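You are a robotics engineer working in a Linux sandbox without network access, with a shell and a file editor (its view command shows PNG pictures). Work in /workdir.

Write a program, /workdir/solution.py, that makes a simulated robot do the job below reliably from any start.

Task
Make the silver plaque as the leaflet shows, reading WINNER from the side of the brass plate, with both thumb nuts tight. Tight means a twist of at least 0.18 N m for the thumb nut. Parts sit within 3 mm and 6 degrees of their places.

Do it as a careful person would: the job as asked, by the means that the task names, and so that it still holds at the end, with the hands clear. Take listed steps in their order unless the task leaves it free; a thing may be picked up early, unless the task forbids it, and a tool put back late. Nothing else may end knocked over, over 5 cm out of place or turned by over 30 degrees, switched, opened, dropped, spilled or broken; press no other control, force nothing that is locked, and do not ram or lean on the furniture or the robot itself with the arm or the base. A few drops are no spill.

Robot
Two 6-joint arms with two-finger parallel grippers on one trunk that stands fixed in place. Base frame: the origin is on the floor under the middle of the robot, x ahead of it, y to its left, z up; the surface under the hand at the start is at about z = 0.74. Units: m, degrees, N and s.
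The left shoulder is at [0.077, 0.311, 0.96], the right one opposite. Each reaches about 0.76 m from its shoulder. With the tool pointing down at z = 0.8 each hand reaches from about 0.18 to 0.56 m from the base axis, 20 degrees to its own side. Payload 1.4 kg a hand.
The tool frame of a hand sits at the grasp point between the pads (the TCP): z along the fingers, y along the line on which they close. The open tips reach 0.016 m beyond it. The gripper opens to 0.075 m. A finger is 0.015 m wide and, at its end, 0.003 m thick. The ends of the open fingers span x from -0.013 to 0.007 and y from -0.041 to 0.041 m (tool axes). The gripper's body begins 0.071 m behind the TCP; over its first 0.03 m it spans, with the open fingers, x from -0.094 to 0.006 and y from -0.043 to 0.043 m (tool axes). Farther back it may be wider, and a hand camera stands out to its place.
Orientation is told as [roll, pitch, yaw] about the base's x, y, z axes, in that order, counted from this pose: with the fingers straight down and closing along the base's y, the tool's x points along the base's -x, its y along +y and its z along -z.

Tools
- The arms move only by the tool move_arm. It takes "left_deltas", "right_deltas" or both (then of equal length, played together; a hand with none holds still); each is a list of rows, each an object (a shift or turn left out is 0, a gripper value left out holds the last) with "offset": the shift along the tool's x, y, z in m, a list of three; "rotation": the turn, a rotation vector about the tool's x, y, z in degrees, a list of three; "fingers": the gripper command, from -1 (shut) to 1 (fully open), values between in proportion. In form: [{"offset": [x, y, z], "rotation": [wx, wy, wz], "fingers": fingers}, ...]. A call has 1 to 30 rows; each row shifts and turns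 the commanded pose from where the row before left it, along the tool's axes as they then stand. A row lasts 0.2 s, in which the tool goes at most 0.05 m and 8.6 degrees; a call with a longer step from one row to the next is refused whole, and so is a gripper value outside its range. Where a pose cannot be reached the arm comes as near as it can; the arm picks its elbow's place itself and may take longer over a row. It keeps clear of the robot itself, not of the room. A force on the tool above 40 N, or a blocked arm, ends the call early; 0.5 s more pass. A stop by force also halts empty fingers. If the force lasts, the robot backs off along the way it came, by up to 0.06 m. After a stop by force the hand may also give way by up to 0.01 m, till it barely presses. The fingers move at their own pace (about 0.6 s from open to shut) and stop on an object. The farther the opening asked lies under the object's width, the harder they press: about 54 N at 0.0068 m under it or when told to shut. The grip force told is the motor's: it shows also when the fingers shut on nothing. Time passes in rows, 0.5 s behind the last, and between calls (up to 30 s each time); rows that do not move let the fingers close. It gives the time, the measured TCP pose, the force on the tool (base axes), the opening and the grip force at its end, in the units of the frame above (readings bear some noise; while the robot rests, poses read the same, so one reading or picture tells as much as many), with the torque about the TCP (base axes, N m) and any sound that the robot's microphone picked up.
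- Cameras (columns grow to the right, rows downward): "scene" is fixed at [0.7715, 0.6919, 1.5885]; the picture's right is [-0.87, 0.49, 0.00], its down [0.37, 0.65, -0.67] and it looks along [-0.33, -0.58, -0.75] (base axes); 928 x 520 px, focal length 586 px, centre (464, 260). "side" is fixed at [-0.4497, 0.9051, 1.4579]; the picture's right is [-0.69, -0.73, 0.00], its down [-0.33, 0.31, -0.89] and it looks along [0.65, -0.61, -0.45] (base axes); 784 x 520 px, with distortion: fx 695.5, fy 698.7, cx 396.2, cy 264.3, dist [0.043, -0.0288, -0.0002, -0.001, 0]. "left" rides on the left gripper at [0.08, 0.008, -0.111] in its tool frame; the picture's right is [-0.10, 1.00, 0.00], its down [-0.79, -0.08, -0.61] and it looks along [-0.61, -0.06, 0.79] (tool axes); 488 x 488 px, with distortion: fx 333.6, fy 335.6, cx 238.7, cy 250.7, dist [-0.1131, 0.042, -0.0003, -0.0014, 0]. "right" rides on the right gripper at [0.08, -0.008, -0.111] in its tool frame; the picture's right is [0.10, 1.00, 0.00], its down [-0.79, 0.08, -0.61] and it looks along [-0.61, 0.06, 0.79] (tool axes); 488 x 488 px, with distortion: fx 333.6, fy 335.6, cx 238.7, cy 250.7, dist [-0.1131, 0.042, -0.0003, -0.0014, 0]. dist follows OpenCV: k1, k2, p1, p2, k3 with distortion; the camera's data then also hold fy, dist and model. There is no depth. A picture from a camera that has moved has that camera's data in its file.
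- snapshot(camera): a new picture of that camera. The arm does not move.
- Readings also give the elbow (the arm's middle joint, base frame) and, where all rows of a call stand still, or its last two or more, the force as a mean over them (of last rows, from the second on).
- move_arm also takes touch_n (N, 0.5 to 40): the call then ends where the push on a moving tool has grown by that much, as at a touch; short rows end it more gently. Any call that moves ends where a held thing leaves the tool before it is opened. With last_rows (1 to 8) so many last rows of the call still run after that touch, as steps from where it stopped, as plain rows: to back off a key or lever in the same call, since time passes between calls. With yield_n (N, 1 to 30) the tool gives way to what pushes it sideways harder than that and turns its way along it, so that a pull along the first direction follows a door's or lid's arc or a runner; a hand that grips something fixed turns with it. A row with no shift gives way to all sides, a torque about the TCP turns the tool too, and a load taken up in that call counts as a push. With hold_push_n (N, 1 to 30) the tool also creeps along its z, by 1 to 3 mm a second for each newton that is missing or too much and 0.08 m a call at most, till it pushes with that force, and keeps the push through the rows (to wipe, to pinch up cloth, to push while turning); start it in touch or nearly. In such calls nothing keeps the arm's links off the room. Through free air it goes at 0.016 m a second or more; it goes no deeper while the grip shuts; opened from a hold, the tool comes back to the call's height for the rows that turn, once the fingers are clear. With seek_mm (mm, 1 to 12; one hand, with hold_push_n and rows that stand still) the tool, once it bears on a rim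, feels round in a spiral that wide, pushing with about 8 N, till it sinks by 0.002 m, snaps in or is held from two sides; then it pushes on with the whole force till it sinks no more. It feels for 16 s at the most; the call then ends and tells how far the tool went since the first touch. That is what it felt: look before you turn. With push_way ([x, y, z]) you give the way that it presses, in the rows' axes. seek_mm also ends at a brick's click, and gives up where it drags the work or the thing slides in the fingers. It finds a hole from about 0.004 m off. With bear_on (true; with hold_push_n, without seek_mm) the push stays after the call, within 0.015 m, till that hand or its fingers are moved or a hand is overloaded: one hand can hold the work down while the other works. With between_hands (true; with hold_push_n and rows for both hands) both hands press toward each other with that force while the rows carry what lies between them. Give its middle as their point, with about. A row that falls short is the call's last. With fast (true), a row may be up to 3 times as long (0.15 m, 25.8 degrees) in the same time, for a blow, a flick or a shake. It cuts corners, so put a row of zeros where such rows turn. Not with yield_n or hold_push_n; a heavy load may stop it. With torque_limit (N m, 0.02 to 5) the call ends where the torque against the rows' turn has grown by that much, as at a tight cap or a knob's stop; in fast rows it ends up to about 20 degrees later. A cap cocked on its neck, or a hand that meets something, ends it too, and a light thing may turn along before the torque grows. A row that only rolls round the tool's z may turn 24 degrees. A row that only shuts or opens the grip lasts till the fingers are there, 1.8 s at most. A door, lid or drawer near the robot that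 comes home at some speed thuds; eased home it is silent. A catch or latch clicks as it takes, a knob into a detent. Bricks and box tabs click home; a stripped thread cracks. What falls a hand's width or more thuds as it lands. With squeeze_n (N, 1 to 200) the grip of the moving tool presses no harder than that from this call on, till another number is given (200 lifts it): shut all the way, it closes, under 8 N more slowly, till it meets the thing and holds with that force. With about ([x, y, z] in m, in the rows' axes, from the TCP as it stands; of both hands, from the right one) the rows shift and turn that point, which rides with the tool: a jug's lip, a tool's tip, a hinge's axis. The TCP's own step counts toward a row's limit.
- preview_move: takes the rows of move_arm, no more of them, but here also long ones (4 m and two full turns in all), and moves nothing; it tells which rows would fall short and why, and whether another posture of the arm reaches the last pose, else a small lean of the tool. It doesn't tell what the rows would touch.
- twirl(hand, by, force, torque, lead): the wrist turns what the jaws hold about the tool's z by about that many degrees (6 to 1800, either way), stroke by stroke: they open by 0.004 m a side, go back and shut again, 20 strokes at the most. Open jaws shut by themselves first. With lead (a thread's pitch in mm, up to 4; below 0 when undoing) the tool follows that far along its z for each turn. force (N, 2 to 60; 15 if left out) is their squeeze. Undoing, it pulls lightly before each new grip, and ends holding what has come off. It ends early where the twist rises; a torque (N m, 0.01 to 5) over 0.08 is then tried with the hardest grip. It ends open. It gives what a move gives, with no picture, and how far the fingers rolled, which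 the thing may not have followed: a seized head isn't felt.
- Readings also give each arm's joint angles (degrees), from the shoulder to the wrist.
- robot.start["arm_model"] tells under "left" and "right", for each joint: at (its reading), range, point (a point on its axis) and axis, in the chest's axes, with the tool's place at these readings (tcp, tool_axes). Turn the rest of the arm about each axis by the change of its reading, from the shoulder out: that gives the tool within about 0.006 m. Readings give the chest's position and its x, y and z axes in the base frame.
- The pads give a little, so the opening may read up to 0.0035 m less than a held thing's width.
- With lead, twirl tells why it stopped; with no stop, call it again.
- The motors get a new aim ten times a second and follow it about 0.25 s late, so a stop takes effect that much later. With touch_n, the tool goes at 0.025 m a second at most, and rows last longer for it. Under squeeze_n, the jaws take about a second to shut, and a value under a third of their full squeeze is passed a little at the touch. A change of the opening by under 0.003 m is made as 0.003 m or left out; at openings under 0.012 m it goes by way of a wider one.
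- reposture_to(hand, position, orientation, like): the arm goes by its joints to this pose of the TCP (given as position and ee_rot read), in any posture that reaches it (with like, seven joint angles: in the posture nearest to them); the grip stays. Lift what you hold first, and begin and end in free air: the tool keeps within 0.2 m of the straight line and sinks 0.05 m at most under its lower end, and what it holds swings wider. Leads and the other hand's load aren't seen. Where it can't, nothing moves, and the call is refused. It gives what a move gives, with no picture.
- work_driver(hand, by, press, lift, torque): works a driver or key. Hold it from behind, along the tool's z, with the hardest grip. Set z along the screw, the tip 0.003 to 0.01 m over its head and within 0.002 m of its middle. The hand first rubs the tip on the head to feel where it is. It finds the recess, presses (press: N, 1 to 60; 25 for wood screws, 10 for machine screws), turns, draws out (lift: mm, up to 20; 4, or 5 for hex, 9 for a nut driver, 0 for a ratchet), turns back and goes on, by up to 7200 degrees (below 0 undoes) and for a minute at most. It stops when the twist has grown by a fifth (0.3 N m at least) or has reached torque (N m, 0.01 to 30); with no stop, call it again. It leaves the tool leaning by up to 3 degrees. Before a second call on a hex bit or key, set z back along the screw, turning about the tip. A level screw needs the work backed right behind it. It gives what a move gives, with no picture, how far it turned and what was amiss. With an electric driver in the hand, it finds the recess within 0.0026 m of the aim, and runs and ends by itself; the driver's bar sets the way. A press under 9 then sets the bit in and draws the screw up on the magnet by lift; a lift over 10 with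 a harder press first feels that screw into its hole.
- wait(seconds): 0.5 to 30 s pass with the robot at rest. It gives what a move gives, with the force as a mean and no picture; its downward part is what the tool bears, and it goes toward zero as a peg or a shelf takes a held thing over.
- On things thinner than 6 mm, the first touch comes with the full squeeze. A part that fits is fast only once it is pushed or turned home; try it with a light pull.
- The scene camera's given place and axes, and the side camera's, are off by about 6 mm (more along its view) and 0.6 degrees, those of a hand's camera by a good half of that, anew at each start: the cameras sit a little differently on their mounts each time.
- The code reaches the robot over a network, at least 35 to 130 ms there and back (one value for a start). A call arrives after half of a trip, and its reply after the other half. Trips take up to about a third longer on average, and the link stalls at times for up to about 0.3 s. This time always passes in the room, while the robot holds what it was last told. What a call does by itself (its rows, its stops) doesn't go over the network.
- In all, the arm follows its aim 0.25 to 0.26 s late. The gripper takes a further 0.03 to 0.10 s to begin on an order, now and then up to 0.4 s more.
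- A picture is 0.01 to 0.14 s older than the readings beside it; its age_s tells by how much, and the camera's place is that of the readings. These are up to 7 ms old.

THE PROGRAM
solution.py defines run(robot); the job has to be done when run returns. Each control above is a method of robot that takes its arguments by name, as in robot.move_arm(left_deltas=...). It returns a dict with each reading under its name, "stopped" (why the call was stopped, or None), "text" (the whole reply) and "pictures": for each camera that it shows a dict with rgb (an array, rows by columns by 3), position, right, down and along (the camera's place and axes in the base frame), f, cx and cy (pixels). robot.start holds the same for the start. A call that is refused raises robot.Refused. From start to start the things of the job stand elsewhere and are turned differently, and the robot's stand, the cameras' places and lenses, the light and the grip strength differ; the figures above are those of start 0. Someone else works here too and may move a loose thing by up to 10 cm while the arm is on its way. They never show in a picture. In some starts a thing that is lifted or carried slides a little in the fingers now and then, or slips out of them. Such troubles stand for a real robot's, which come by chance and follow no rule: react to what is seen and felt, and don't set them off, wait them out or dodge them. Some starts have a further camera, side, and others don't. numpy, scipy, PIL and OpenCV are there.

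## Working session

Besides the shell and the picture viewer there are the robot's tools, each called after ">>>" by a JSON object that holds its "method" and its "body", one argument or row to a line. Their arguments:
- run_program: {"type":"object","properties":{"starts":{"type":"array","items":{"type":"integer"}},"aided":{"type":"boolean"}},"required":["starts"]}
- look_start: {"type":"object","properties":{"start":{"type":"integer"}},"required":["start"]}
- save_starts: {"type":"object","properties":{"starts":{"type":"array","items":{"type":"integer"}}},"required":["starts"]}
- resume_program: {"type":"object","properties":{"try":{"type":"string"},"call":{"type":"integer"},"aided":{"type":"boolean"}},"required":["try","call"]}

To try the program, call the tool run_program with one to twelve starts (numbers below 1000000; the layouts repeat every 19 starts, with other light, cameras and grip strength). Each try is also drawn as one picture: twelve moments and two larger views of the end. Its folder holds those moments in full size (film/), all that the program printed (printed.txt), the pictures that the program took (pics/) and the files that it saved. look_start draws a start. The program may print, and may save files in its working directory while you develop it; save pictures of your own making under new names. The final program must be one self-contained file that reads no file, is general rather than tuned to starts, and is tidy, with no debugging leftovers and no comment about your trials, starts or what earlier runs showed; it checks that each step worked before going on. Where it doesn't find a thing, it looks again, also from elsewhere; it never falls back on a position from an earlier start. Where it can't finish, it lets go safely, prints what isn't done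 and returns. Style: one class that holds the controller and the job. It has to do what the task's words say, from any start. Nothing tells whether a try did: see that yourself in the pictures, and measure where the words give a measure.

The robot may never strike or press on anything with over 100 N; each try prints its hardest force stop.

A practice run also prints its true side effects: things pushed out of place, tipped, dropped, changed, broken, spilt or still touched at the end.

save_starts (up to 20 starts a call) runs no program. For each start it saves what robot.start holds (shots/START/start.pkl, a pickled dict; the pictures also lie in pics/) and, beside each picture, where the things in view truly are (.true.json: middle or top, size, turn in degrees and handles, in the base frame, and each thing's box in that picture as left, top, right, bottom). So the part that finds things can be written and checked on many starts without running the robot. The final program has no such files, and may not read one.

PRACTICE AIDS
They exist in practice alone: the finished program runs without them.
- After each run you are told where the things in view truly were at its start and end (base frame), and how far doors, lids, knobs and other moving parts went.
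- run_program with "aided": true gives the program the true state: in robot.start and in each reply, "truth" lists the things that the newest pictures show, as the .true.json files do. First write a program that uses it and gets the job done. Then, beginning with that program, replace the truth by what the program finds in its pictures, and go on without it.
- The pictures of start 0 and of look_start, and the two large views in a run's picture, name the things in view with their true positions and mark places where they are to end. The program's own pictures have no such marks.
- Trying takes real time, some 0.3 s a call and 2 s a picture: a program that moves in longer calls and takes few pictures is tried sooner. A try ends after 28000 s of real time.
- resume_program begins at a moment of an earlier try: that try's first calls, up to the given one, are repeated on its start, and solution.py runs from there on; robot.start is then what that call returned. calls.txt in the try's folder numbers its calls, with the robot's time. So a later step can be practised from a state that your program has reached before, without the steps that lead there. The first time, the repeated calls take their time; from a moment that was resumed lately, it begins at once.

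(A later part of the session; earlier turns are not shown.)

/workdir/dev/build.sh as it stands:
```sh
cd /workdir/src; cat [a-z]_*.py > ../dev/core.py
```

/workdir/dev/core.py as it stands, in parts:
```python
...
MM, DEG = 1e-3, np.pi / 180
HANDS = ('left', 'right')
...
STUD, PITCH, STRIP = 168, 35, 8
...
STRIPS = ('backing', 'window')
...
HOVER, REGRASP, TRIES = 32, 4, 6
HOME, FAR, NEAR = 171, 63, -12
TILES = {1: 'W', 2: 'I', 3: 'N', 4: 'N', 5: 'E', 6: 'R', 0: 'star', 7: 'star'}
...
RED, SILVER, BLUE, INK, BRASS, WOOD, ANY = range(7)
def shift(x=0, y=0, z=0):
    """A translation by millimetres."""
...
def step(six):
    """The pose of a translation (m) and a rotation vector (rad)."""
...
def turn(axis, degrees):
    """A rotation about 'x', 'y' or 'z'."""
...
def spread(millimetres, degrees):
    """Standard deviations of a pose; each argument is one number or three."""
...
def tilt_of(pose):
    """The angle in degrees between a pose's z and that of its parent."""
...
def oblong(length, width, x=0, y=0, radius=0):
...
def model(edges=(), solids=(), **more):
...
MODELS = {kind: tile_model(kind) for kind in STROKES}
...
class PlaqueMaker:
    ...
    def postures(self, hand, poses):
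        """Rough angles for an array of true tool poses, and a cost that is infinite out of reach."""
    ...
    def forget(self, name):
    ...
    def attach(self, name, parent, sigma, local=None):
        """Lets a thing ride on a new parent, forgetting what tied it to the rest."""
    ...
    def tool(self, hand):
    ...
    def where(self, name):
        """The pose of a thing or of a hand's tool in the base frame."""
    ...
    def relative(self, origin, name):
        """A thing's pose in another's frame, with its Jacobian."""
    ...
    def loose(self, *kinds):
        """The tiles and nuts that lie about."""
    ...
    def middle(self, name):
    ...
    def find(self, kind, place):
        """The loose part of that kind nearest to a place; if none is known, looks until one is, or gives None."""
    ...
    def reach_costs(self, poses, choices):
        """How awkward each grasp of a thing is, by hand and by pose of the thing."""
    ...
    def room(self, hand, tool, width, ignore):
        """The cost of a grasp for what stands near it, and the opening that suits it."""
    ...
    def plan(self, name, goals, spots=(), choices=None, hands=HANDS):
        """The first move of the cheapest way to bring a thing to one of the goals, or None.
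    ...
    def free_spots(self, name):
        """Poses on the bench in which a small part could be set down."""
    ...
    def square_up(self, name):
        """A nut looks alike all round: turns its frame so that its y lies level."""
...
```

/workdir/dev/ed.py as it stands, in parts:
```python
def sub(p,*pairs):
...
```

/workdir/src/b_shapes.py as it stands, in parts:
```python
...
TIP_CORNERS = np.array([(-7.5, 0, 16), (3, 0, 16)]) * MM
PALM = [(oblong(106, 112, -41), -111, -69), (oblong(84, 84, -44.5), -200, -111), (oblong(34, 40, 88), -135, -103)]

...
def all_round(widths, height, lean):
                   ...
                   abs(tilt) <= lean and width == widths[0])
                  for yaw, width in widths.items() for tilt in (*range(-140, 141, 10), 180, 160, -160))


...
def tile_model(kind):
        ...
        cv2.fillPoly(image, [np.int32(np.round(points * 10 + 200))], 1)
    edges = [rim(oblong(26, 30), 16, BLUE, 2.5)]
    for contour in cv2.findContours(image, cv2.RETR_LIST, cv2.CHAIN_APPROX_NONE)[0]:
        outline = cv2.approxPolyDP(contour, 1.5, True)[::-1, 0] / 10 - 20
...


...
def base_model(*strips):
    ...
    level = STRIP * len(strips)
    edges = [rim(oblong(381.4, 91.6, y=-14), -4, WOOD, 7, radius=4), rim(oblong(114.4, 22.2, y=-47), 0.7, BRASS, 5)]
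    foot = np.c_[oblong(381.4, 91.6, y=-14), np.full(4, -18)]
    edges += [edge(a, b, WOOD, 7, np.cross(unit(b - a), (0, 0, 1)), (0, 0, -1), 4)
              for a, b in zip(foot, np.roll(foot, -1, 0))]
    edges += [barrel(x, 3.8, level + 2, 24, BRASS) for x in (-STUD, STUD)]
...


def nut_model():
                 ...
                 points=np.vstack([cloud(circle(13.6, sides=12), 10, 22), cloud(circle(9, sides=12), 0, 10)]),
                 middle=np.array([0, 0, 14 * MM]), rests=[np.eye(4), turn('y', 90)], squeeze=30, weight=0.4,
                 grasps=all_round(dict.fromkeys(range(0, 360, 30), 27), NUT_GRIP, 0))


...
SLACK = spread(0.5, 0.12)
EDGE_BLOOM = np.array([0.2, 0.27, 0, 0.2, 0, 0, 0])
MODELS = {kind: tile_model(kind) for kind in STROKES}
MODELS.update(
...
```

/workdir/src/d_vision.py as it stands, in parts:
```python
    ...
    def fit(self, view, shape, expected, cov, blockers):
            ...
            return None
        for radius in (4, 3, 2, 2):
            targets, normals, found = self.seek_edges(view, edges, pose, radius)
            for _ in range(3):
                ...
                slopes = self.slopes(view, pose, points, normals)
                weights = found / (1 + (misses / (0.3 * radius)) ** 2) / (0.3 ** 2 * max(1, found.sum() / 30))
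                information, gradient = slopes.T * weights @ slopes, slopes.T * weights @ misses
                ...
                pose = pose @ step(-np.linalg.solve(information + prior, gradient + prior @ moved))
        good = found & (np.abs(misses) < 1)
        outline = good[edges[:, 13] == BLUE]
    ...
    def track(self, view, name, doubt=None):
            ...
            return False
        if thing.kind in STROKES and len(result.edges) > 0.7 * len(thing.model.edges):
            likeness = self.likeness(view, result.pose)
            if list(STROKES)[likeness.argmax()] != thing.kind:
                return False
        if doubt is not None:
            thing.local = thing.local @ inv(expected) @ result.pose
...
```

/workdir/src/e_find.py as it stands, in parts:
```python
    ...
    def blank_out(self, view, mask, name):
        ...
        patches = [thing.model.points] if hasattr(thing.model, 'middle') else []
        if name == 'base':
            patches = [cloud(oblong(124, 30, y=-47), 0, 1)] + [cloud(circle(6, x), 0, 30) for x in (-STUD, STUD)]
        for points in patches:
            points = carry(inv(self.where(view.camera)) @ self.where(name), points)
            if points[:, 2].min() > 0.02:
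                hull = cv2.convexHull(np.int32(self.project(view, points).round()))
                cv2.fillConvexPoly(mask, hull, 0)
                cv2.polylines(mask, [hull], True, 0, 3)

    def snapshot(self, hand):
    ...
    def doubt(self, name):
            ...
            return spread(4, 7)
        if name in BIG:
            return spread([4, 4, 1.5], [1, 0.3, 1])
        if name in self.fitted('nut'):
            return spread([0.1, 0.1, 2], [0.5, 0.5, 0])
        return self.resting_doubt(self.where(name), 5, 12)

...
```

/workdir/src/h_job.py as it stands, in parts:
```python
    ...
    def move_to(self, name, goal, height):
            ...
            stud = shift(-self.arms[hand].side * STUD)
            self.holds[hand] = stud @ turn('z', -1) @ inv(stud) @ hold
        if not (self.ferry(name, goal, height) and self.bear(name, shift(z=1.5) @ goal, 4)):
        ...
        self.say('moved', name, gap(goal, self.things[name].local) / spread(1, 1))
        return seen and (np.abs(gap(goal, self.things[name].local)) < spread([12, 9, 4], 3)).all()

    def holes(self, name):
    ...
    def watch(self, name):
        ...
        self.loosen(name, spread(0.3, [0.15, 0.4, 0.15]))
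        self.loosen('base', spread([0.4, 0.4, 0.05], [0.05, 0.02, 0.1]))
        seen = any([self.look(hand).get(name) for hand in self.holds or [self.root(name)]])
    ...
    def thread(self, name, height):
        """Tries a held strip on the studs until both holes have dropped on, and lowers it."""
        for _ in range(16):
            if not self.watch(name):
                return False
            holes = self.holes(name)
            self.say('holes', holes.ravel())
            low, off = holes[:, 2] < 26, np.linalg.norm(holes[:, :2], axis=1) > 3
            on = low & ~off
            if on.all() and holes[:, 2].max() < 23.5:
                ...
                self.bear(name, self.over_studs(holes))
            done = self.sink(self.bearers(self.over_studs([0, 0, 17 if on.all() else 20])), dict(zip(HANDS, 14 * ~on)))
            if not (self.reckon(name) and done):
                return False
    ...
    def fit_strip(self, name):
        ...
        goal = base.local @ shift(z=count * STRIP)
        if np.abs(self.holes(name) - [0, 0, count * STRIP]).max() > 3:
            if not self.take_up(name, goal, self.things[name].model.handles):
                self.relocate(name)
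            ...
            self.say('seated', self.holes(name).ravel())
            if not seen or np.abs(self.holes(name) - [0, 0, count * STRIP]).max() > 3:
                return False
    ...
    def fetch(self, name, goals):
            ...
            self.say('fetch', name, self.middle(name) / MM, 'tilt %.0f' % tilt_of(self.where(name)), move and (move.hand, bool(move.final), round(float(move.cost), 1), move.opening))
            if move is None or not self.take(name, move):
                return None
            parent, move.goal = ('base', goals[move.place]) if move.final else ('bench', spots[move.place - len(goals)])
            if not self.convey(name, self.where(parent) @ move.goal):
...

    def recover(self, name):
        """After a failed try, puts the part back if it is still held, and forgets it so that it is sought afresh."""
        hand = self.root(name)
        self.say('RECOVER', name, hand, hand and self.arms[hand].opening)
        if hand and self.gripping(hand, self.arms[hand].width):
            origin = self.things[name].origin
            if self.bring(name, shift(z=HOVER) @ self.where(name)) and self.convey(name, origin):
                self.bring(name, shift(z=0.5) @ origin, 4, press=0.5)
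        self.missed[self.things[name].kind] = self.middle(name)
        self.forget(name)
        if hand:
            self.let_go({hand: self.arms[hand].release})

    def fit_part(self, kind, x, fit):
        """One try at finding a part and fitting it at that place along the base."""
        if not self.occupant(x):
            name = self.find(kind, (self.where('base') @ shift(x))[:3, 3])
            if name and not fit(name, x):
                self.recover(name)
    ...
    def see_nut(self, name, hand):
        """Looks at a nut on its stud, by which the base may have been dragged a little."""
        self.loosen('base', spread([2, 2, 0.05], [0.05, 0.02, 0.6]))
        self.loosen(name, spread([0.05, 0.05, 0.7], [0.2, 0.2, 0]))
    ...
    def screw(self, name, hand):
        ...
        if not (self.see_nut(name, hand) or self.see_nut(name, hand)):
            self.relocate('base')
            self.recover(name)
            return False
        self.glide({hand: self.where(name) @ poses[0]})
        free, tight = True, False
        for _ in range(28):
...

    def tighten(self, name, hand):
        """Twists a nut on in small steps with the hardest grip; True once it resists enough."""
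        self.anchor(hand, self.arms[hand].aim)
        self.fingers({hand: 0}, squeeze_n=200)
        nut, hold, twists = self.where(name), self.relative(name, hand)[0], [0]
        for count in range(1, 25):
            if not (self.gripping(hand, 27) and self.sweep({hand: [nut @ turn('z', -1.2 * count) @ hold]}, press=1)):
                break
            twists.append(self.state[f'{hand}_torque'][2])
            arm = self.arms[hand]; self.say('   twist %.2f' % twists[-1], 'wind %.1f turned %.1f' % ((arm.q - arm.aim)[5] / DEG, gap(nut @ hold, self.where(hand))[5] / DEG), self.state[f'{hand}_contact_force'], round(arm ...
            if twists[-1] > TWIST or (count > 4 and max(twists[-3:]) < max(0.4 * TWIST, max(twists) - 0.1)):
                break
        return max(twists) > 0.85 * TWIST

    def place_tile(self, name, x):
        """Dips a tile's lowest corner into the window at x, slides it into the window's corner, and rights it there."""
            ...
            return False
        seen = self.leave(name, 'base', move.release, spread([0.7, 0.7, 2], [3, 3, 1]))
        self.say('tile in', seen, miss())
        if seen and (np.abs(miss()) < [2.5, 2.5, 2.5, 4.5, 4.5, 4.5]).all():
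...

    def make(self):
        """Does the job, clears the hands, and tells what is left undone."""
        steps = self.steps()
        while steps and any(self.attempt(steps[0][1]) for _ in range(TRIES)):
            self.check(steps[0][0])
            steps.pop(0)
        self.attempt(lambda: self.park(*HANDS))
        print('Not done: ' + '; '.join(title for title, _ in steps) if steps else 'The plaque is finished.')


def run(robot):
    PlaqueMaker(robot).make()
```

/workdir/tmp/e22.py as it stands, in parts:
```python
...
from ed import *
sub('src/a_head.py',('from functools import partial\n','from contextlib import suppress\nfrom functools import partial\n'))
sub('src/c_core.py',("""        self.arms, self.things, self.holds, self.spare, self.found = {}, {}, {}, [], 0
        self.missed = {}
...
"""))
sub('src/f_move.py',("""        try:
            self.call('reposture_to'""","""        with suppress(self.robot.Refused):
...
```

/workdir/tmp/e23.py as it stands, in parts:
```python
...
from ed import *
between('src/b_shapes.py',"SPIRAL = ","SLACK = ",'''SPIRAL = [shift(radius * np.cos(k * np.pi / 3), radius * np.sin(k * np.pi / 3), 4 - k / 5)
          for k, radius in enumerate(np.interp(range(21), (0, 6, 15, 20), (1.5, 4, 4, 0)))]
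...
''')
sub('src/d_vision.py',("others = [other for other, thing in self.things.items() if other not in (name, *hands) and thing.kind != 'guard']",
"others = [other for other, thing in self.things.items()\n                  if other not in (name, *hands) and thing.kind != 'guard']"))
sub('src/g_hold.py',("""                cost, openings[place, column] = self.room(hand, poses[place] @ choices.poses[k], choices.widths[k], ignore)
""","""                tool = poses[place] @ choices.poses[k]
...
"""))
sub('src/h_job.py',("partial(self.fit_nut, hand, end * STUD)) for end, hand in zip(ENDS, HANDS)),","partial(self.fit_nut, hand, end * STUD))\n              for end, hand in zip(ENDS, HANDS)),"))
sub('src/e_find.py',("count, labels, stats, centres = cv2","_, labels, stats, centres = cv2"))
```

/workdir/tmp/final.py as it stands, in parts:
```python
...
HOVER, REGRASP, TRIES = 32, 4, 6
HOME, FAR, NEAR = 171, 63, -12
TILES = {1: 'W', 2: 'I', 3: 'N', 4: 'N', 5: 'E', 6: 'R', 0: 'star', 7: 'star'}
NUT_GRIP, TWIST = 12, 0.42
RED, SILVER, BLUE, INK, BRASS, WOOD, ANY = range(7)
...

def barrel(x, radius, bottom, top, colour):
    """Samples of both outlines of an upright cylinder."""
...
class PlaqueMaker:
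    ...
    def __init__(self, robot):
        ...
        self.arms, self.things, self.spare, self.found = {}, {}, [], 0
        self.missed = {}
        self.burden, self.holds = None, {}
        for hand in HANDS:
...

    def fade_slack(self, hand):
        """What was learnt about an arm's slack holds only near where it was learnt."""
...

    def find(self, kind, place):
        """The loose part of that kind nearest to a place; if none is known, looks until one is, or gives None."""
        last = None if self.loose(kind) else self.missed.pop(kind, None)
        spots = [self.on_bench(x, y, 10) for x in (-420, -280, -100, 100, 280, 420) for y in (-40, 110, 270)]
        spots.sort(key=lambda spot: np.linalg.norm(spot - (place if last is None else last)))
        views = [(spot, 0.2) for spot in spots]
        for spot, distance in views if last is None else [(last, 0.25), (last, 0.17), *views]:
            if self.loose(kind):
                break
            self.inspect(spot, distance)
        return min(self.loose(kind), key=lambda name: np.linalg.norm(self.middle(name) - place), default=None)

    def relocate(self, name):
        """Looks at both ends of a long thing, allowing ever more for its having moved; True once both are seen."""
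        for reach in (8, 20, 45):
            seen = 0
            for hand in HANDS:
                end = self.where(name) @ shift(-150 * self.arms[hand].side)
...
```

```bash
cd /workdir; cat > tmp/t34.py <<'E'
import sys;sys.path.insert(0,'dev')
from world import *
def spare(m,hand,pose):
    arm=m.arms[hand];shape=arm.shape
    offset,_,_,foot,_=m.errors[arm.slots].reshape(5,6)
    P=inv(step(np.r_[shape.foot,0,0,0])@step(foot))@pose
    w=(P@shape.wrist)[:3];b=np.arctan2(w[1],w[0]);ah=P[0,:3]*np.cos(b)+P[1,:3]*np.sin(b)
    pitch=np.arctan2(ah[2],P[2,2])%(2*np.pi)
    out=np.hypot(*w[:2])-shape.shoulder-shape.link*np.sin(pitch);up=w[2]-shape.link*np.cos(pitch)
    return (shape.upper+shape.fore-np.hypot(out,up))/MM
if __name__=='__main__':
  for m,name in ((ck('runs/023_start103/ck_512.pkl'),'E 5'),(world(8),None)):
    name=name or m.loose('E')[0]
    print(m.middle(name)/MM,m.errors[m.arms['left'].slots].reshape(5,6)[3]/spread(1,1),np.degrees(np.arctan2(*m.where(name)[1::-1,0])),m.arms['left'].shape)
    for yaw in (-5,25):
      print(yaw,*['%d:%4.0f'%(t,spare(m,'left',shift(*(m.middle(name)/MM+[0,0,3]))@grip_pose(yaw,t))) for t in (40,45,50,55,60)])
  for s in range(19):
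    m=world(s);row=[]
    for name in m.loose():
        if m.things[name].kind in 'TL': continue
        best=-999
        for h in HANDS:
            d=m.middle(name)[:2]-m.arms[h].shape.foot[:2]
            best=max(best,spare(m,h,shift(*(m.middle(name)/MM+[0,0,3]))@grip_pose(np.degrees(np.arctan2(d[1],d[0])),40)))
        if best<45: row.append('%s %.0f (%.0f,%.0f)'%(m.things[name].kind,best,*m.middle(name)[:2]/MM))
    print(s,*row,sep='  ')
E
timeout 200 python tmp/t34.py
```

```text
[770.07 262.86 760.3 ] [ 4.16 -5.17 -4.62  0.01 -1.54  0.05] 117.41416230921423 namespace(foot=array([0.06, 0.3 , 0.96]), shoulder=np.float64(0.01999699785560375), upper=np.float64(0.2639507526541196), fore=np.float64(0.2522152813778202), bend=np.float64(-0.24035081482717116), link=np.float64(0.0739690616922204), wrist=array([-0.04, -0.  , -0.17,  1.  ]), sense=array([-1.,  1.,  1.,  1., -1., -1.]))
-5 40: -41 45: -22 50:  -5 55:  11 60:  25
25 40: -56 45: -39 50: -23 55:  -9 60:   4
[759. 266. 759.] [0. 0. 0. 0. 0. 0.] 117.0 namespace(foot=array([0.06, 0.3 , 0.96]), shoulder=np.float64(0.020000249190013426), upper=np.float64(0.26403117230732964), fore=np.float64(0.2523215207936913), bend=np.float64(-0.24014932658481333), link=np.float64(0.07398662457430416), wrist=array([-0.04,  0.  , -0.17,  1.  ]), sense=array([-1.,  1.,  1.,  1., -1., -1.]))
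-5 40: -34 45: -15 50:   2 55:  18 60:  32
25 40: -49 45: -32 50: -17 55:  -2 60:  10
0  star 16 (710,-304)
1  N 14 (709,241)
2
3  star -0 (718,-197)
4
5  E 26 (698,353)  nut 25 (701,290)
6
7  nut 28 (698,-292)
8  star -20 (744,-245)  E -34 (759,266)  nut 38 (681,390)
9  star 12 (712,-352)
10
11
12
13
14  N 0 (717,-194)  nut -8 (728,387)
15
16
17  nut 33 (664,489)
18  E -0 (726,318)
```

```bash
cd /workdir; cp -r src tmp/src_023; cat > tmp/t35.py <<'E'
import sys;sys.path.insert(0,'dev')
from world import *
def shake(m,seed):
    r=np.random.default_rng(seed)
    for h in HANDS:
        e=m.errors[m.arms[h].slots].reshape(5,6);e[0]=r.normal(size=6)*1.5*DEG;e[3]=r.normal(size=6)*spread(6,.5);m.arms[h].tool=None
def chain(m,name,goals):
    out=[]
    for _ in range(6):
        m.square_up(name)
        move=m.plan(name,m.where('base')@goals)
        if move is None or move.cost>REGRASP+2:
            spots=m.free_spots(name);move=m.plan(name,m.where('base')@goals,m.where('bench')@spots)
        if move is None: return out+[None]
        out.append(round(float(move.cost)))
        if move.final:
            m.attach(name,'base',spread(.3,.3),goals[move.place]);return out
        m.attach(name,None,spread(1,1),m.where('bench')@spots[move.place-len(goals)])
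    return out+[None]
def job(s,seed):
    m=world(s);m.say=lambda *a:0
    if seed: shake(m,seed*100+s)
    for n in STRIPS: m.forget(n)
    b=m.things['base'];b.kind='base 2';b.model=MODELS['base 2'];b.local=shift(0,NEAR,34)
    res=[]
    for kind,x in [('nut',-STUD),('nut',STUD)]+[(k,(w-3.5)*PITCH) for w,k in TILES.items()]:
        name=m.find(kind,(m.where('base')@shift(x))[:3,3])
        goals=np.array([shift(x,0,16)@turn('z',y) for y in range(0,360,30)]) if kind=='nut' else np.array([shift(x,0,8)@turn('z',y) for y in ((0,180) if kind in('I','N','star') else (0,))])
        t=time.time();c=chain(m,name,goals)
        if None in c: m.forget(name)
        if None in c or len(c)>2 or c[0]>12: res.append(f'{kind}{c}{time.time()-t:.0f}s')
    return res
if __name__=='__main__':
    from multiprocessing import Pool
    cases=[(s,seed) for s in (eval(sys.argv[1])) for seed in eval(sys.argv[2])]
    with Pool(2) as p:
        for c,r in zip(cases,p.starmap(job,cases)):
            if r: print(c,*r,flush=True)
E
sh dev/build.sh; time OMP_NUM_THREADS=1 timeout 550 python tmp/t35.py "range(19)" "range(4)"
```

```text
(1, 0) N[None]0s
(1, 2) N[None]0s
(1, 3) N[None]0s
(3, 0) star[None]0s
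(3, 1) star[None]0s
(3, 3) star[None]0s
(4, 0) nut[14, 6, 0]1s
(4, 2) nut[14, 6, 0]1s
(4, 3) nut[14, 6, 0]1s
(8, 0) nut[None]0s E[None]0s R[13, 8, 2]0s star[None]0s
(8, 1) nut[None]0s E[None]0s R[14, 9, 2]0s star[None]0s
(8, 2) nut[None]0s E[None]0s star[None]0s
(8, 3) nut[None]0s E[None]0s R[12, 8, 2]0s star[None]0s
(10, 0) nut[None]0s
(10, 1) nut[None]0s
(10, 2) nut[None]0s
(10, 3) nut[None]0s
(14, 0) nut[None]0s N[None]0s
(14, 1) nut[None]0s N[None]0s
(14, 2) nut[None]0s N[None]0s
(14, 3) nut[None]0s N[None]0s
(17, 0) nut[16, 6, 0]0s
(17, 1) nut[15, 6, 0]0s
(17, 2) nut[16, 6, 0]0s
(17, 3) nut[15, 6, 0]1s
(18, 0) E[None]0s
(18, 1) E[None]0s
(18, 2) E[None]0s
(18, 3) E[None]0s
real	0m25.574s
user	0m43.061s
sys	0m3.644s
```

```bash
cd /workdir; python - <<'E'
import sys;sys.path.insert(0,'dev')
from ed import *
sub('src/b_shapes.py',("(oblong(34, 40, 88), -135, -103)","(oblong(30, 40, 86), -135, -103)"),
("for tilt in (*range(-140, 141, 10), 180, 160, -160))","for tilt in (*range(-140, 141, 10), -135, -45, 45, 135, 180, 160, -160))"))
E
sh dev/build.sh; time OMP_NUM_THREADS=1 timeout 550 python tmp/t35.py "range(19)" "range(4)"
```

```text
(3, 0) star[None]0s
(3, 1) star[None]0s
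(3, 3) star[None]0s
(4, 0) nut[14, 5, 0]1s
(4, 2) nut[14, 5, 0]1s
(4, 3) nut[13, 5, 0]1s
(8, 0) nut[None]0s E[None]0s R[13, 8, 2]0s star[None]0s
(8, 1) nut[None]0s E[None]0s R[14, 9, 2]0s star[None]0s
(8, 2) nut[None]0s E[None]0s star[None]0s
(8, 3) nut[None]0s E[None]0s R[12, 8, 2]0s star[None]0s
(10, 0) nut[None]0s
(10, 1) nut[None]0s
(10, 2) nut[None]0s
(10, 3) nut[None]0s
(14, 0) nut[None]0s
(14, 1) nut[None]0s
(14, 2) nut[None]0s
(14, 3) nut[None]0s
(17, 0) nut[16, 6, 0]1s
(17, 1) nut[15, 6, 0]1s
(17, 2) nut[16, 6, 0]1s
(17, 3) nut[15, 6, 0]1s
real	0m28.829s
user	0m49.567s
sys	0m3.903s
```

```bash
cd /workdir; cat > tmp/t36.py <<'E'
import sys;sys.path.insert(0,'dev');sys.path.insert(0,'tmp')
from world import *
for s in (3,8,10,14):
    m=world(s)
    for n in STRIPS: m.forget(n)
    b=m.things['base'];b.kind='base 2';b.model=MODELS['base 2'];b.local=shift(0,NEAR,34)
    for name in m.loose():
        if m.things[name].kind in 'TL': continue
        m.square_up(name);g=m.things[name].model.grasps
        c=m.reach_costs(m.where(name)[None],g)[:,0]
        ok=[(HANDS[h][0],round(180-tilt_of(m.where(name)@g.poses[k]))) for h,k in zip(*np.nonzero(np.isfinite(c))) if np.isfinite(m.room(HANDS[h],m.where(name)@g.poses[k],g.widths[k],[name])[0])]
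        if len(ok)<3 or m.things[name].kind=='nut':
            T=m.where(name)
            print(s,name,m.middle(name)/MM,'yaw %.0f tilt %.0f'%(np.degrees(np.arctan2(T[1,0],T[0,0])),tilt_of(T)),'reachable',np.isfinite(c).sum(),'roomy',len(ok),sorted(set(ok))[:14])
E
timeout 300 python tmp/t36.py
```

```text
3 star 9 [ 718. -197.  759.] yaw 48 tilt 0 reachable 0 roomy 0 []
3 nut 10 [672. 376. 763.] yaw 16 tilt 0 reachable 12 roomy 9 [('l', 40), ('l', 45), ('l', 50)]
3 nut 11 [ 505. -224.  763.] yaw -117 tilt 0 reachable 71 roomy 59 [('r', 0), ('r', 10), ('r', 20), ('r', 30), ('r', 40), ('r', 45), ('r', 50)]
8 star 2 [ 744. -245.  759.] yaw -58 tilt 0 reachable 0 roomy 0 []
8 E 7 [759. 266. 759.] yaw 117 tilt 0 reachable 0 roomy 0 []
8 nut 10 [681.3  390.33 753.27] yaw 173 tilt 65 reachable 9 roomy 0 []
8 nut 11 [ 491. -337.  763.] yaw -94 tilt 0 reachable 80 roomy 67 [('r', 0), ('r', 10), ('r', 20), ('r', 30), ('r', 40), ('r', 45), ('r', 50)]
10 nut 10 [611. 403. 763.] yaw -37 tilt 0 reachable 21 roomy 15 [('l', 20), ('l', 30), ('l', 40), ('l', 45), ('l', 50)]
10 nut 11 [ 399. -237.  748.] yaw -113 tilt 180 reachable 66 roomy 44 [('l', 40), ('l', 45), ('l', 50), ('r', 0), ('r', 20), ('r', 40), ('r', 45), ('r', 50)]
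14 N 6 [ 717. -194.  759.] yaw 121 tilt 0 reachable 2 roomy 2 [('r', 45), ('r', 50)]
14 nut 10 [728. 387. 763.] yaw 149 tilt 0 reachable 3 roomy 0 []
14 nut 11 [ 461. -276.  763.] yaw 83 tilt 0 reachable 77 roomy 65 [('r', 0), ('r', 10), ('r', 20), ('r', 30), ('r', 40), ('r', 45), ('r', 50)]
```

```bash
cd /workdir; cat > tmp/t37.py <<'E'
import sys;sys.path.insert(0,'dev');sys.path.insert(0,'tmp')
from world import *
from collections import Counter
m=world(10)
for n in STRIPS: m.forget(n)
b=m.things['base'];b.kind='base 2';b.model=MODELS['base 2'];b.local=shift(0,NEAR,34)
name='nut 11';m.square_up(name)
goals=np.array([shift(STUD,0,16)@turn('z',y) for y in range(0,360,30)])
spots=m.free_spots(name);print(len(spots))
log=[];room=m.room
def spy(hand,tool,w,ig):
    r=room(hand,tool,w,ig)
    hov=np.isfinite(m.postures(hand,np.array([shift(z=HOVER)@tool,tool@shift(z=-HOVER)]))[1]).all()
    log.append((hand[0],round(180-tilt_of(tool)),round((tool@shift(-3,0,11))[2,3]/MM),'ok' if np.isfinite(r[0]) else 'hover' if not hov else 'clear'));return r
m.room=spy
t=time.time();mv=m.plan(name,m.where('base')@goals,m.where('bench')@spots);print(mv and mv.cost,time.time()-t,len(log));print(Counter(log).most_common(20))
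g=m.things[name].model.grasps
c=m.reach_costs(np.array([m.where(name),*(m.where('bench')@spots)]),g)
side=np.r_[False,np.abs(spots[:,2,2])<.5]
ok=np.isfinite(c[:,0])&np.isfinite(c[:,side]).any(1)
for h,k in zip(*np.nonzero(ok)): print(HANDS[h],k,round(180-tilt_of(m.where(name)@g.poses[k])),room(HANDS[h],m.where(name)@g.poses[k],27,[name]),np.isfinite(c[h,side,k]).sum())
E
timeout 300 python tmp/t37.py
```

```text
1136
None 0.3269975185394287 24
[(('l', 50, 763, 'clear'), 3), (('r', 0, 761, 'ok'), 3), (('l', 40, 761, 'ok'), 2), (('l', 52, 763, 'clear'), 2), (('r', 45, 750, 'clear'), 1), (('r', 52, 763, 'clear'), 1), (('r', 0, 811, 'ok'), 1), (('r', 50, 750, 'clear'), 1), (('r', 48, 763, 'clear'), 1), (('l', 50, 750, 'clear'), 1), (('l', 48, 763, 'clear'), 1), (('l', 40, 761, 'clear'), 1), (('l', 45, 750, 'clear'), 1), (('l', 45, 763, 'clear'), 1), (('l', 45, 761, 'clear'), 1), (('r', 40, 750, 'hover'), 1), (('r', 50, 763, 'hover'), 1), (('l', 45, 761, 'ok'), 1)]
left 181 50 (inf, 32.0) 89
left 209 45 (inf, 32.0) 84
right 28 40 (inf, 75) 91
right 423 50 (inf, 32.0) 85
right 428 45 (inf, 32.0) 94
```

```bash
cd /workdir; cat > tmp/t38.py <<'E'
import sys;sys.path.insert(0,'dev')
from off import *
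from collections import defaultdict
import random
def one(f):
    m,v=state(f);b=m.things.get('base')
    if b is None or b.kind=='base 0': return []
    full=b.model;E=full.edges
    b.model=SimpleNamespace(**{**full.__dict__,'edges':E[np.isin(E[:,13],(RED,SILVER))]})
    if not m.track(v,'base') or m.last.share<.9 or len(m.last.edges)<50: return []
    pose=m.relative(v.camera,'base')[0];ed=m.visible(v,full,pose,m.blockers(v,'base'))
    ed=ed[np.isin(ed[:,13],(WOOD,BRASS))]
    if len(ed)<3: return []
    t,nrm,found=m.seek_edges(v,ed,pose,6);pts,px,_=m.trace(v,ed,pose)
    miss=((t-px)*nrm).sum(1)*pts[:,2]/v.lens[0,0]/MM
    out=defaultdict(list)
    for e,x,fo in zip(ed,miss,found):
        key=('plate' if e[13]==BRASS and e[2]<2*MM else 'stud' if e[13]==BRASS else ('top' if e[2]>-.01 else 'foot')+' '+('end' if abs(e[4])>.5 else 'back' if e[1]>0 else 'front'))
        out[key].append(x if fo else np.nan)
    return [(k,np.nanmedian(x) if np.isfinite(x).any() else np.nan,np.isfinite(x).mean()) for k,x in out.items() if len(x)>=4]
if __name__=='__main__':
    from multiprocessing import Pool
    import warnings;warnings.simplefilter('ignore')
    for run in ('021_start21','021_start26','023_start102','023_start103','023_start104','023_start105','023_start107'):
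        fs=sorted(glob.glob(f'runs/{run}/dbg/*.pkl'))[25:260:2]
        with Pool(2) as p: R=sum(p.map(one,fs),[])
        D=defaultdict(list)
        for k,x,fo in R: D[k].append((x,fo))
        print(run[4:],*['%s %.1f±%.1f(%.0f%%)'%(k,np.nanmedian(np.array(D[k])[:,0]),np.nanstd(np.array(D[k])[:,0]),100*np.array(D[k])[:,1].mean()) for k in sorted(D)],sep=' | ')
E
OMP_NUM_THREADS=1 timeout 500 python tmp/t38.py
```

```text
start21 | foot back 0.1±0.0(39%) | foot front -0.2±0.0(100%) | plate -0.1±0.1(100%) | top back 0.0±0.1(98%) | top end 0.1±0.7(94%) | top front 0.1±0.2(100%)
start26 | foot end 0.1±0.4(100%) | foot front -0.4±0.0(95%) | plate -0.1±0.1(100%) | stud -0.2±0.0(100%) | top back -0.1±0.1(97%) | top front 0.3±0.1(100%)
start102 | foot end -0.4±0.5(100%) | foot front -0.8±0.2(96%) | plate -0.3±0.8(100%) | stud -0.2±0.1(100%) | top back 0.4±0.1(98%) | top end 0.8±0.0(92%) | top front -0.0±0.2(100%)
start103 | foot end -1.2±0.0(100%) | foot front -0.5±0.4(80%) | plate -1.9±0.9(98%) | stud -0.2±0.1(100%) | top back 0.0±0.2(95%) | top end -0.5±0.9(100%) | top front 0.1±0.2(100%)
start104 | foot end -0.8±0.0(100%) | foot front -0.1±0.0(100%) | plate -0.4±0.6(99%) | top back -0.2±0.2(97%) | top end -0.4±0.1(100%) | top front 0.4±0.3(98%)
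start105 | foot back -0.1±0.1(93%) | foot end -0.2±1.1(100%) | foot front -0.4±1.1(96%) | plate -0.3±0.6(100%) | stud -0.3±0.1(100%) | top back 0.3±0.5(92%) | top end -0.1±0.0(100%) | top front 0.2±0.2(100%)
start107 | foot back 0.1±0.1(93%) | foot end -0.0±0.2(88%) | foot front -1.2±0.3(83%) | plate -0.5±0.3(100%) | stud -0.9±0.1(100%) | top back 0.0±0.1(96%) | top front 0.1±0.2(97%)
```

```bash
cd /workdir; cat tmp/t28.py; timeout 100 python tmp/t28.py 2>&1 | tail -30 | cut -c1-220
```

```text
import sys;sys.path.insert(0,'/workdir/dev')
from off import *
np.set_printoptions(precision=1,suppress=True,linewidth=200)
run=sys.argv[1];a,b=int(sys.argv[2]),int(sys.argv[3])
m=ck(f'/workdir/runs/{run}/ck_{a}.pkl');L=pickle.load(open(f'/workdir/runs/{run}/log.pkl','rb'))
ref=None
for l in L:
    if a<l['n']<=b and l['kind']=='move_arm':
        m.state=l['r']
        for h in HANDS: m.arms[h].aim=l['aim'][h];m.take_readings(h)
        T={h:m.where(h) for h in HANDS}
        if m.state['left_finger_force']>20:
            line=T['left'][:2,3]-T['right'][:2,3];ang=np.arctan2(line[1],line[0])
            if ref is None: ref=T,ang
            yaw=[cv2.Rodrigues(T[h][:3,:3]@ref[0][h][:3,:3].T)[0].ravel()[2]/DEG-(ang-ref[1])/DEG for h in HANDS]
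            print(l['n'],'yaw',np.array(yaw),'tz',[m.state[h+'_torque'][2] for h in HANDS],'w',[round(m.arms[h].opening,1) for h in HANDS],'tilt',[round(180-tilt_of(T[h])) for h in HANDS],'F',[m.state[h+'_contact_force'] for h in HANDS])
        else: print(l['n'],[m.state[h+'_torque'][2] for h in HANDS])
Traceback (most recent call last):
  File "/workdir/tmp/t28.py", line 4, in <module>
    run=sys.argv[1];a,b=int(sys.argv[2]),int(sys.argv[3])
        ~~~~~~~~^^^
IndexError: list index out of range
```

```bash
cd /workdir; for r in 023_start102 023_start105 023_start107 021_start21; do a=$(grep "checking the tiles" runs/$r/say.txt | head -1 | sed 's/^\[\([0-9]*\).*/\1/'); b=$(grep "putting the plaque" runs/$r/say.txt | head -1| sed 's/^\[\([0-9]*\).*/\1/'); echo $r $a $b; timeout 100 python tmp/t28.py $r $a $b | grep yaw | cut -c1-100; done
```

```text
023_start102 603 623
612 yaw [0. 0.] tz [-0.04, 0.0] w [26.6, 25.2] tilt [35, 40] F [[-1.1, 0.3, 0.0], [-0.5, 0.5, 0.0]]
613 yaw [-0.7 -0.2] tz [0.01, 0.18] w [26.6, 25.2] tilt [35, 39] F [[0.4, 0.8, -6.1], [-0.1, -1.0, -
614 yaw [-1.2 -0.4] tz [-0.01, 0.16] w [26.6, 25.2] tilt [34, 39] F [[-4.3, 0.4, -5.0], [-7.2, -3.4,
615 yaw [-1.2 -0.6] tz [-0.14, 0.17] w [26.6, 25.2] tilt [35, 39] F [[-4.1, 1.8, -3.6], [-4.3, -1.5,
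616 yaw [-1.6 -0.5] tz [-0.14, 0.22] w [26.6, 25.2] tilt [35, 40] F [[-7.8, 2.6, -3.6], [-10.5, -3.6
617 yaw [-1.4 -0.6] tz [-0.1, 0.13] w [26.6, 25.2] tilt [35, 40] F [[-0.5, -0.7, -3.7], [1.2, 0.1, -
618 yaw [-1.9 -0.4] tz [-0.08, 0.12] w [26.6, 25.2] tilt [34, 39] F [[-3.0, 0.3, -0.9], [5.0, 0.9, -
619 yaw [-1.6 -0.1] tz [-0.08, 0.07] w [26.6, 25.2] tilt [34, 39] F [[1.5, 1.2, 0.4], [4.6, 1.6, -0.
023_start105 834 856
845 yaw [0. 0.] tz [-0.04, 0.09] w [26.2, 26.6] tilt [20, 40] F [[0.3, -0.5, -0.5], [-2.4, 0.2, 0.5]
846 yaw [-0.7  0.2] tz [-0.02, 0.25] w [26.2, 26.6] tilt [20, 39] F [[-1.3, 0.2, -7.1], [0.0, -1.3, 
847 yaw [-1.1  1.2] tz [-0.12, 0.03] w [26.2, 26.2] tilt [20, 39] F [[-3.3, -0.3, -4.9], [-3.6, -2.2
848 yaw [-1.1  0.9] tz [-0.18, 0.23] w [26.2, 26.2] tilt [20, 39] F [[2.3, -0.1, -3.6], [2.0, 0.6, -
849 yaw [-1.5  1.1] tz [-0.2, 0.15] w [26.2, 26.2] tilt [20, 39] F [[-7.9, 0.9, -5.1], [-5.8, -2.2, 
850 yaw [-1.3  1.1] tz [-0.13, 0.16] w [26.2, 26.2] tilt [20, 39] F [[-3.2, 0.4, -2.8], [-1.8, -0.4,
851 yaw [-1.7  1.3] tz [-0.03, 0.07] w [25.9, 26.2] tilt [20, 38] F [[-0.9, 0.4, -0.5], [2.1, 1.9, -
852 yaw [-1.7  1.3] tz [-0.07, 0.04] w [25.9, 26.2] tilt [20, 38] F [[2.6, -0.2, -0.3], [-2.7, -1.1,
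023_start107 528 547
536 yaw [0. 0.] tz [0.02, -0.14] w [26.8, 26.8] tilt [35, 45] F [[-4.3, 0.7, 0.1], [-1.5, -0.6, 0.1]
537 yaw [ 0.1 -0.7] tz [0.18, -0.04] w [26.8, 26.5] tilt [34, 44] F [[0.1, -1.4, -6.9], [0.1, 0.4, -
538 yaw [ 0.2 -0.7] tz [0.13, -0.16] w [26.8, 26.5] tilt [34, 44] F [[-5.0, -0.5, -3.4], [-2.2, -0.5
539 yaw [ 0.2 -0.7] tz [0.28, -0.14] w [26.8, 26.5] tilt [34, 44] F [[-3.9, -0.6, -4.6], [0.5, 1.1, 
540 yaw [ 0.4 -0.9] tz [0.09, -0.14] w [26.8, 26.5] tilt [35, 45] F [[-3.8, -0.8, -4.3], [-5.7, -0.6
541 yaw [ 0.1 -0.9] tz [0.18, -0.1] w [26.8, 26.5] tilt [35, 45] F [[0.0, -0.5, -2.3], [-1.1, 0.4, -
542 yaw [ 0.6 -0.9] tz [0.05, -0.06] w [26.8, 26.5] tilt [35, 44] F [[1.2, -0.5, 1.1], [1.7, 0.9, -1
543 yaw [-0.1 -1.5] tz [0.08, -0.07] w [26.8, 26.5] tilt [34, 44] F [[0.8, 0.2, -1.4], [-1.5, -1.1, 
021_start21 494 498
```

```bash
cd /workdir; python - <<'E'
import sys;sys.path.insert(0,'dev')
from ed import *
sub('src/a_head.py',("HOME, FAR, NEAR = 171, 63, -12","HOME, FAR, NEAR = 171, 70, -12"),("NUT_GRIP, TWIST = 12, 0.42","NUT_GRIP, TWIST = 12, 0.45"))
sub('src/b_shapes.py',
("""    edges = [rim(oblong(26, 30), 16, BLUE, 2.5)]
""","""    edges = [rim(oblong(26, 30), 16, BLUE, 2.5), flanks(oblong(26, 30), 16)]
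"""),
("""rim(oblong(381.4, 91.6, y=-14), -4, WOOD, 7, radius=4), rim(oblong(114.4, 22.2, y=-47), 0.7, BRASS, 5)]""","""rim(oblong(381.4, 91.6, y=-14), -4, WOOD, 7, radius=4)]"""),
("(0, 0, -1), 4)\n","(0, 0, -1), 3.5)\n"),
("rests=[np.eye(4), turn('y', 90)], squeeze=30, weight=0.4,\n                 grasps=","rests=[turn('y', tilt) for tilt in (0, 90, 180)],\n                 squeeze=30, weight=0.4, grasps="),
("EDGE_BLOOM = np.array([0.2, 0.27, 0, 0.2, 0, 0, 0])\n","# How far outside its true place an edge shows, and how unsure it is, in pixels and by colour.\nEDGE_BLOOM = np.array([0.2, 0.27, 0, 0.2, 0, 0, 0])\nEDGE_NOISE = np.array([0.3, 0.3, 0.3, 0.3, 0.5, 0.8, 0.3])\n"),
)
sub('src/a_head.py',("""def barrel(x,""",'''def flanks(outline, height):
    """Samples round the upright faces of a block, for views that show little of its top."""
    samples = []
    for a, b in zip(outline, np.roll(outline, -1, 0)):
        corners = [(*a, 0), (*b, 0), (*b, height), (*a, height)]
        normal = np.cross(unit(np.r_[b - a, 0]), (0, 0, 1))
        samples += [edge(corners[k - 1], corners[k], ANY, 2.5, normal, (0, 0, 1) - 0.58 * normal) for k in range(4)]
    return np.vstack(samples)


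def barrel(x,'''))
sub('src/d_vision.py',
("""        for radius in (4, 3, 2, 2):
""","""        noise = EDGE_NOISE[edges[:, 13].astype(int)]
        for radius in (4, 3, 2, 2):
"""),
("weights = found / (1 + (misses / (0.3 * radius)) ** 2) / (0.3 ** 2 * max(1, found.sum() / 30))","weights = found / (noise ** 2 + (misses / radius) ** 2) / max(1, found.sum() / 30)"),
("good = found & (np.abs(misses) < 1)","good = found & (np.abs(misses) < 0.7 + noise)"),
("""        if thing.kind in STROKES and len(result.edges) > 0.7 * len(thing.model.edges):
            likeness = self.likeness(view, result.pose)
            if list(STROKES)[likeness.argmax()] != thing.kind:
                return False
""","""        colours = result.edges[:, 13]
        legible = ANY not in colours and len(colours) > 0.7 * (thing.model.edges[:, 13] != ANY).sum()
        if thing.kind in STROKES and legible and list(STROKES)[self.likeness(view, result.pose).argmax()] != thing.kind:
            return False
"""))
sub('src/e_find.py',
("""        if name in BIG:
            return spread([4, 4, 1.5], [1, 0.3, 1])
        if name in self.fitted('nut'):
            return spread([0.1, 0.1, 2], [0.5, 0.5, 0])
""","""        if name == 'base':
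            return spread([4, 4, 0.1], [0.05, 0.02, 1])
        if name in STRIPS:
            return spread([4, 4, 1.5], [1, 0.3, 1])
        if name in self.fitted('nut'):
            return spread([0.1, 0.1, 2], [0.5, 0.5, 0])
        if name in self.fitted(*STROKES):
            return spread([0.5, 0.5, 2], [2, 2, 0.5])
"""))
sub('src/c_core.py',("        self.missed = {}\n",""),
('''    def fade_slack(self, hand):''','''    def lay_flat(self, name, height):
        """Takes in that a thing lies level on the bench, at that height."""
        pose, jacobian = self.relative('bench', name)
        information = np.diag([0, 0, 1, 1, 1, 0] / spread(0.15, [0.1, 0.03, 1]) ** 2)
        self.update(jacobian, information, information @ gap(pose, level(pose, height)))

    def fade_slack(self, hand):'''))
between('src/f_move.py',"    def find(self, kind, place):","    def relocate",'''    def find(self, kind, place):
        """The loose part of that kind nearest to a place; if none is known, looks until one is, or gives None."""
        spots = [self.on_bench(x, y, 10) for x in (-420, -280, -100, 100, 280, 420) for y in (-40, 110, 270)]
        for spot in sorted(spots, key=lambda point: np.linalg.norm(point - place)):
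            if self.loose(kind):
                break
            self.say('search', kind, spot / MM)
            self.inspect(spot, 0.2)
        return min(self.loose(kind), key=lambda name: np.linalg.norm(self.middle(name) - place), default=None)

    def confirm(self, name):
        """Looks for a fitted part from two other places; True if it is where it should be."""
        self.say('RECOVER confirm', name)
        views = (self.inspect(self.middle(name), distance) for distance in (0.2, 0.16))
        return any(view and view.sights.get(name) for view in views)

''')
sub('src/h_job.py',
("turn('z', -1) @ inv(stud)","turn('z', -2) @ inv(stud)"),
("""        return seen and (np.abs(gap(goal, self.things[name].local)) < spread([12, 9, 4], 3)).all()
""","""        if not seen or (np.abs(gap(goal, self.things[name].local)) > spread([12, 9, 4], 3)).any():
            return False
        self.lay_flat(name, goal[2, 3] / MM)
        return True
"""),
("spread([0.4, 0.4, 0.05], [0.05, 0.02, 0.1])","spread([0.4, 0.4, 0], [0, 0, 0.1])"),
("spread([2, 2, 0.05], [0.05, 0.02, 0.6])","spread([2, 2, 0], [0, 0, 0.6])"),
("""        for _ in range(16):
            if not self.watch(name):
""","""        for count in range(16):
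            if not self.watch(name):
"""),
("axis=1) > 3\n","axis=1) > 10\n"),
("""            done = self.sink(self.bearers(self.over_studs([0, 0, 17 if on.all() else 20])), dict(zip(HANDS, 14 * ~on)))
""","""            aims = np.c_[self.random.normal(0, min(count / 3, 2.5), (2, 2)) * ~on[:, None], [20 - 3 * on.all()] * 2]
            done = self.sink(self.bearers(self.over_studs(aims)), dict(zip(HANDS, 14 * ~on)))
"""),
("""        if np.abs(self.holes(name) - [0, 0, count * STRIP]).max() > 3:
            if not self.take_up""","""
        def seated():
            return (np.abs(self.holes(name) - [0, 0, count * STRIP]) < [6, 6, 3]).all()

        if not seated():
            if not self.take_up"""),
("if not seen or np.abs(self.holes(name) - [0, 0, count * STRIP]).max() > 3:","if not (seen and seated()):"),
("""            if move is None or not self.take(name, move):
                return None
""","""            if move is None:
                self.drag(name)
            if move is None or not self.take(name, move):
                return None
"""),
("""            self.relocate('base')
            self.recover(name)
            return False
""","""            self.relocate('base')
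            if not self.confirm(name):
                self.recover(name)
            return False
"""),
("spread([0.7, 0.7, 2], [3, 3, 1]))\n","spread([0.7, 0.7, 2], [3, 3, 1])) or self.confirm(name)\n"),
)
between('src/h_job.py',"    def recover(self, name):","    def fit_part",'''    def recover(self, name):
        """After a failed try, puts the part back if it is still held, forgets it, and looks for it afresh."""
        hand, thing = self.root(name), self.things[name]
        self.say('RECOVER', name, hand, hand and self.arms[hand].opening)
        if hand and self.arms[hand].opening > 12:
            self.arms[hand].width = self.arms[hand].opening
            if self.bring(name, shift(z=HOVER) @ self.where(name)) and self.convey(name, thing.origin):
                self.bring(name, shift(z=0.5) @ thing.origin, 4, press=0.5)
        place = np.r_[self.middle(name)[:2], TABLE + 0.025]
        self.forget(name)
        if hand:
            self.let_go({hand: self.arms[hand].release})
        others = len(self.loose(thing.kind))
        for distance in (0.22, 0.17, 0.28):
            if len(self.loose(thing.kind)) <= others:
                self.inspect(place, distance)

''')
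between('src/h_job.py',"    def tighten(self, name, hand):","    def place_tile",'''    def tighten(self, name, hand):
        """Twists a nut on in small steps with the hardest grip; True once it resists enough."""
        self.anchor(hand, self.arms[hand].aim)
        self.fingers({hand: 0}, squeeze_n=200)
        nut, hold, angle, twists = self.where(name), self.relative(name, hand)[0], 0, [0]
        while twists[-1] < TWIST and angle < 80:
            angle += 1.5 if twists[-1] > 0.15 else 3
            if not (self.gripping(hand, 27) and self.sweep({hand: [nut @ turn('z', -angle) @ hold]}, press=1)):
                break
            twists.append(self.state[f'{hand}_torque'][2])
            arm = self.arms[hand]; self.say('   twist %.2f' % twists[-1], 'wind %.1f turned %.1f' % ((arm.q - arm.aim)[5] / DEG, gap(nut @ hold, self.where(hand))[5] / DEG), self.state[f'{hand}_contact_force'], round(arm.opening, 1), self.state[f'{hand}_finger_force'])
        return max(twists) > 0.8 * TWIST

''')
between('src/h_job.py',"    def make(self):","\n\ndef run",'''    def make(self):
        """Does the job, clears the hands, and tells what is left undone.

        Up to the nuts, each step needs the one before it; the later ones are tried in any case.
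        """
        undone = []
        for title, action in self.steps():
            blocked = undone and len(self.fitted('nut')) < 2
            if blocked or not any(self.attempt(action) for _ in range(TRIES)):
                undone.append(title)
            self.check(title + ' NOT' * (title in undone))
        self.attempt(lambda: self.park(*HANDS))
        print('Not done: ' + '; '.join(undone) if undone else 'The plaque is finished.')
''')
open('src/g_hold.py','a').write('''
    def drag(self, name):
        """Draws a part that cannot be gripped where it lies to a better place, with the shut fingertips on its top."""
        middle, outline = self.middle(name), carry(self.where(name), self.things[name].model.points)
        hand = min(HANDS, key=lambda side: np.linalg.norm(middle - self.arms[side].shape.foot))
        planes = self.planes([other for other in self.things if other != name and not self.root(other)])

        def drawback(way):
            points = np.vstack([outline + way * share + [0, 0, 2 * MM] for share in (0.3, 0.6, 0.9, 1.2)])
            hits = ((planes[..., :3] @ points.T + planes[..., 3:]).max(1) < 0).sum()
            drop = np.ptp(self.ground([middle, middle + way]))
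            return hits / 200 + 3 * drop + abs(np.linalg.norm(middle + way - self.arms[hand].shape.foot) - 0.45)

        way = min(np.pad(circle(60, sides=24), ((0, 0), (0, 1))) * MM, key=drawback)
        top = shift(*middle[:2] / MM, outline[:, 2].min() / MM + 20)
        angles = self.random.uniform([-60, 0, -115], [60, 60, 115], (1500, 3))
        poses = np.array([top @ turn('z', yaw) @ turn('y', -tilt) @ DOWN @ turn('z', roll) @ shift(2, 0, -15)
                          for yaw, tilt, roll in angles])
        costs = self.postures(hand, shift(z=HOVER) @ poses)[1] + self.postures(hand, poses)[1] + angles[:, 1] / 40
        for k in np.argsort(costs)[:min(200, np.isfinite(costs).sum())]:
            stations = [shift(*way / MM * share) @ poses[k] for share in np.linspace(0, 1, 13)]
            if self.clearance(hand, stations[::4], 0, [name]).min() > 4:
                break
        else:
            return
        self.say('RECOVER drag', name, hand, angles[k], costs[k], way / MM)
        grasp = inv(self.where(name)) @ poses[k]
        self.park(HANDS[hand == 'left'])
        self.anchor(hand, self.arms[hand].aim)
        self.travel({hand: shift(z=HOVER) @ poses[k]}, {hand: 2})
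        if not self.look(hand).get(name):
            return
        start = self.where(name) @ grasp
        if self.glide({hand: shift(z=6) @ start}) and self.settle({hand: shift(z=6) @ start}, 1.5) \\
                and self.glide({hand: start}, 3, press=1):
            self.say('   on', (self.where(hand) - start)[:3, 3] / MM, self.state[f'{hand}_contact_force'])
            self.sweep({hand: [shift(*way / MM * share) @ start for share in np.linspace(0, 1, 13)]}, press=2)
            self.say('   to', (self.where(hand) - start)[:3, 3] / MM, self.state[f'{hand}_contact_force'])
            self.attach(name, None, spread(5, 5), shift(*way / MM) @ self.where(name))
        self.glide({hand: shift(z=HOVER) @ self.where(hand)})
''')
E
sh dev/build.sh; python dev/final.py; time OMP_NUM_THREADS=1 timeout 550 python tmp/t35.py "range(19)" "range(4)"
```

```text
long 225 123 for yaw, width in widths.items() for tilt in (*range(-140, 1
unused top set()
unused methods set()
unknown self. set()
1918 lines
(3, 0) star[None]0s
(3, 1) star[None]0s
(3, 3) star[None]0s
(4, 0) nut[14, 5, 0]2s
(4, 2) nut[14, 5, 0]2s
(4, 3) nut[13, 5, 0]2s
(8, 0) nut[None]0s E[None]0s R[13, 8, 2]0s star[None]0s
(8, 1) nut[None]0s E[None]0s R[14, 9, 2]0s star[None]0s
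(8, 2) nut[None]0s E[None]0s star[None]0s
(8, 3) nut[None]0s E[None]0s R[12, 8, 2]0s star[None]0s
(10, 0) nut[17, 11, 5, 0]1s
(10, 1) nut[17, 11, 5, 0]1s
(10, 2) nut[17, 11, 5, 0]2s
(10, 3) nut[17, 11, 5, 0]1s
(14, 0) nut[None]0s
(14, 1) nut[None]0s
(14, 2) nut[None]0s
(14, 3) nut[None]0s
(17, 0) nut[16, 6, 0]1s
(17, 1) nut[15, 6, 0]1s
(17, 2) nut[16, 6, 0]1s
(17, 3) nut[15, 6, 0]1s
real	0m39.681s
user	1m5.262s
sys	0m4.893s
```

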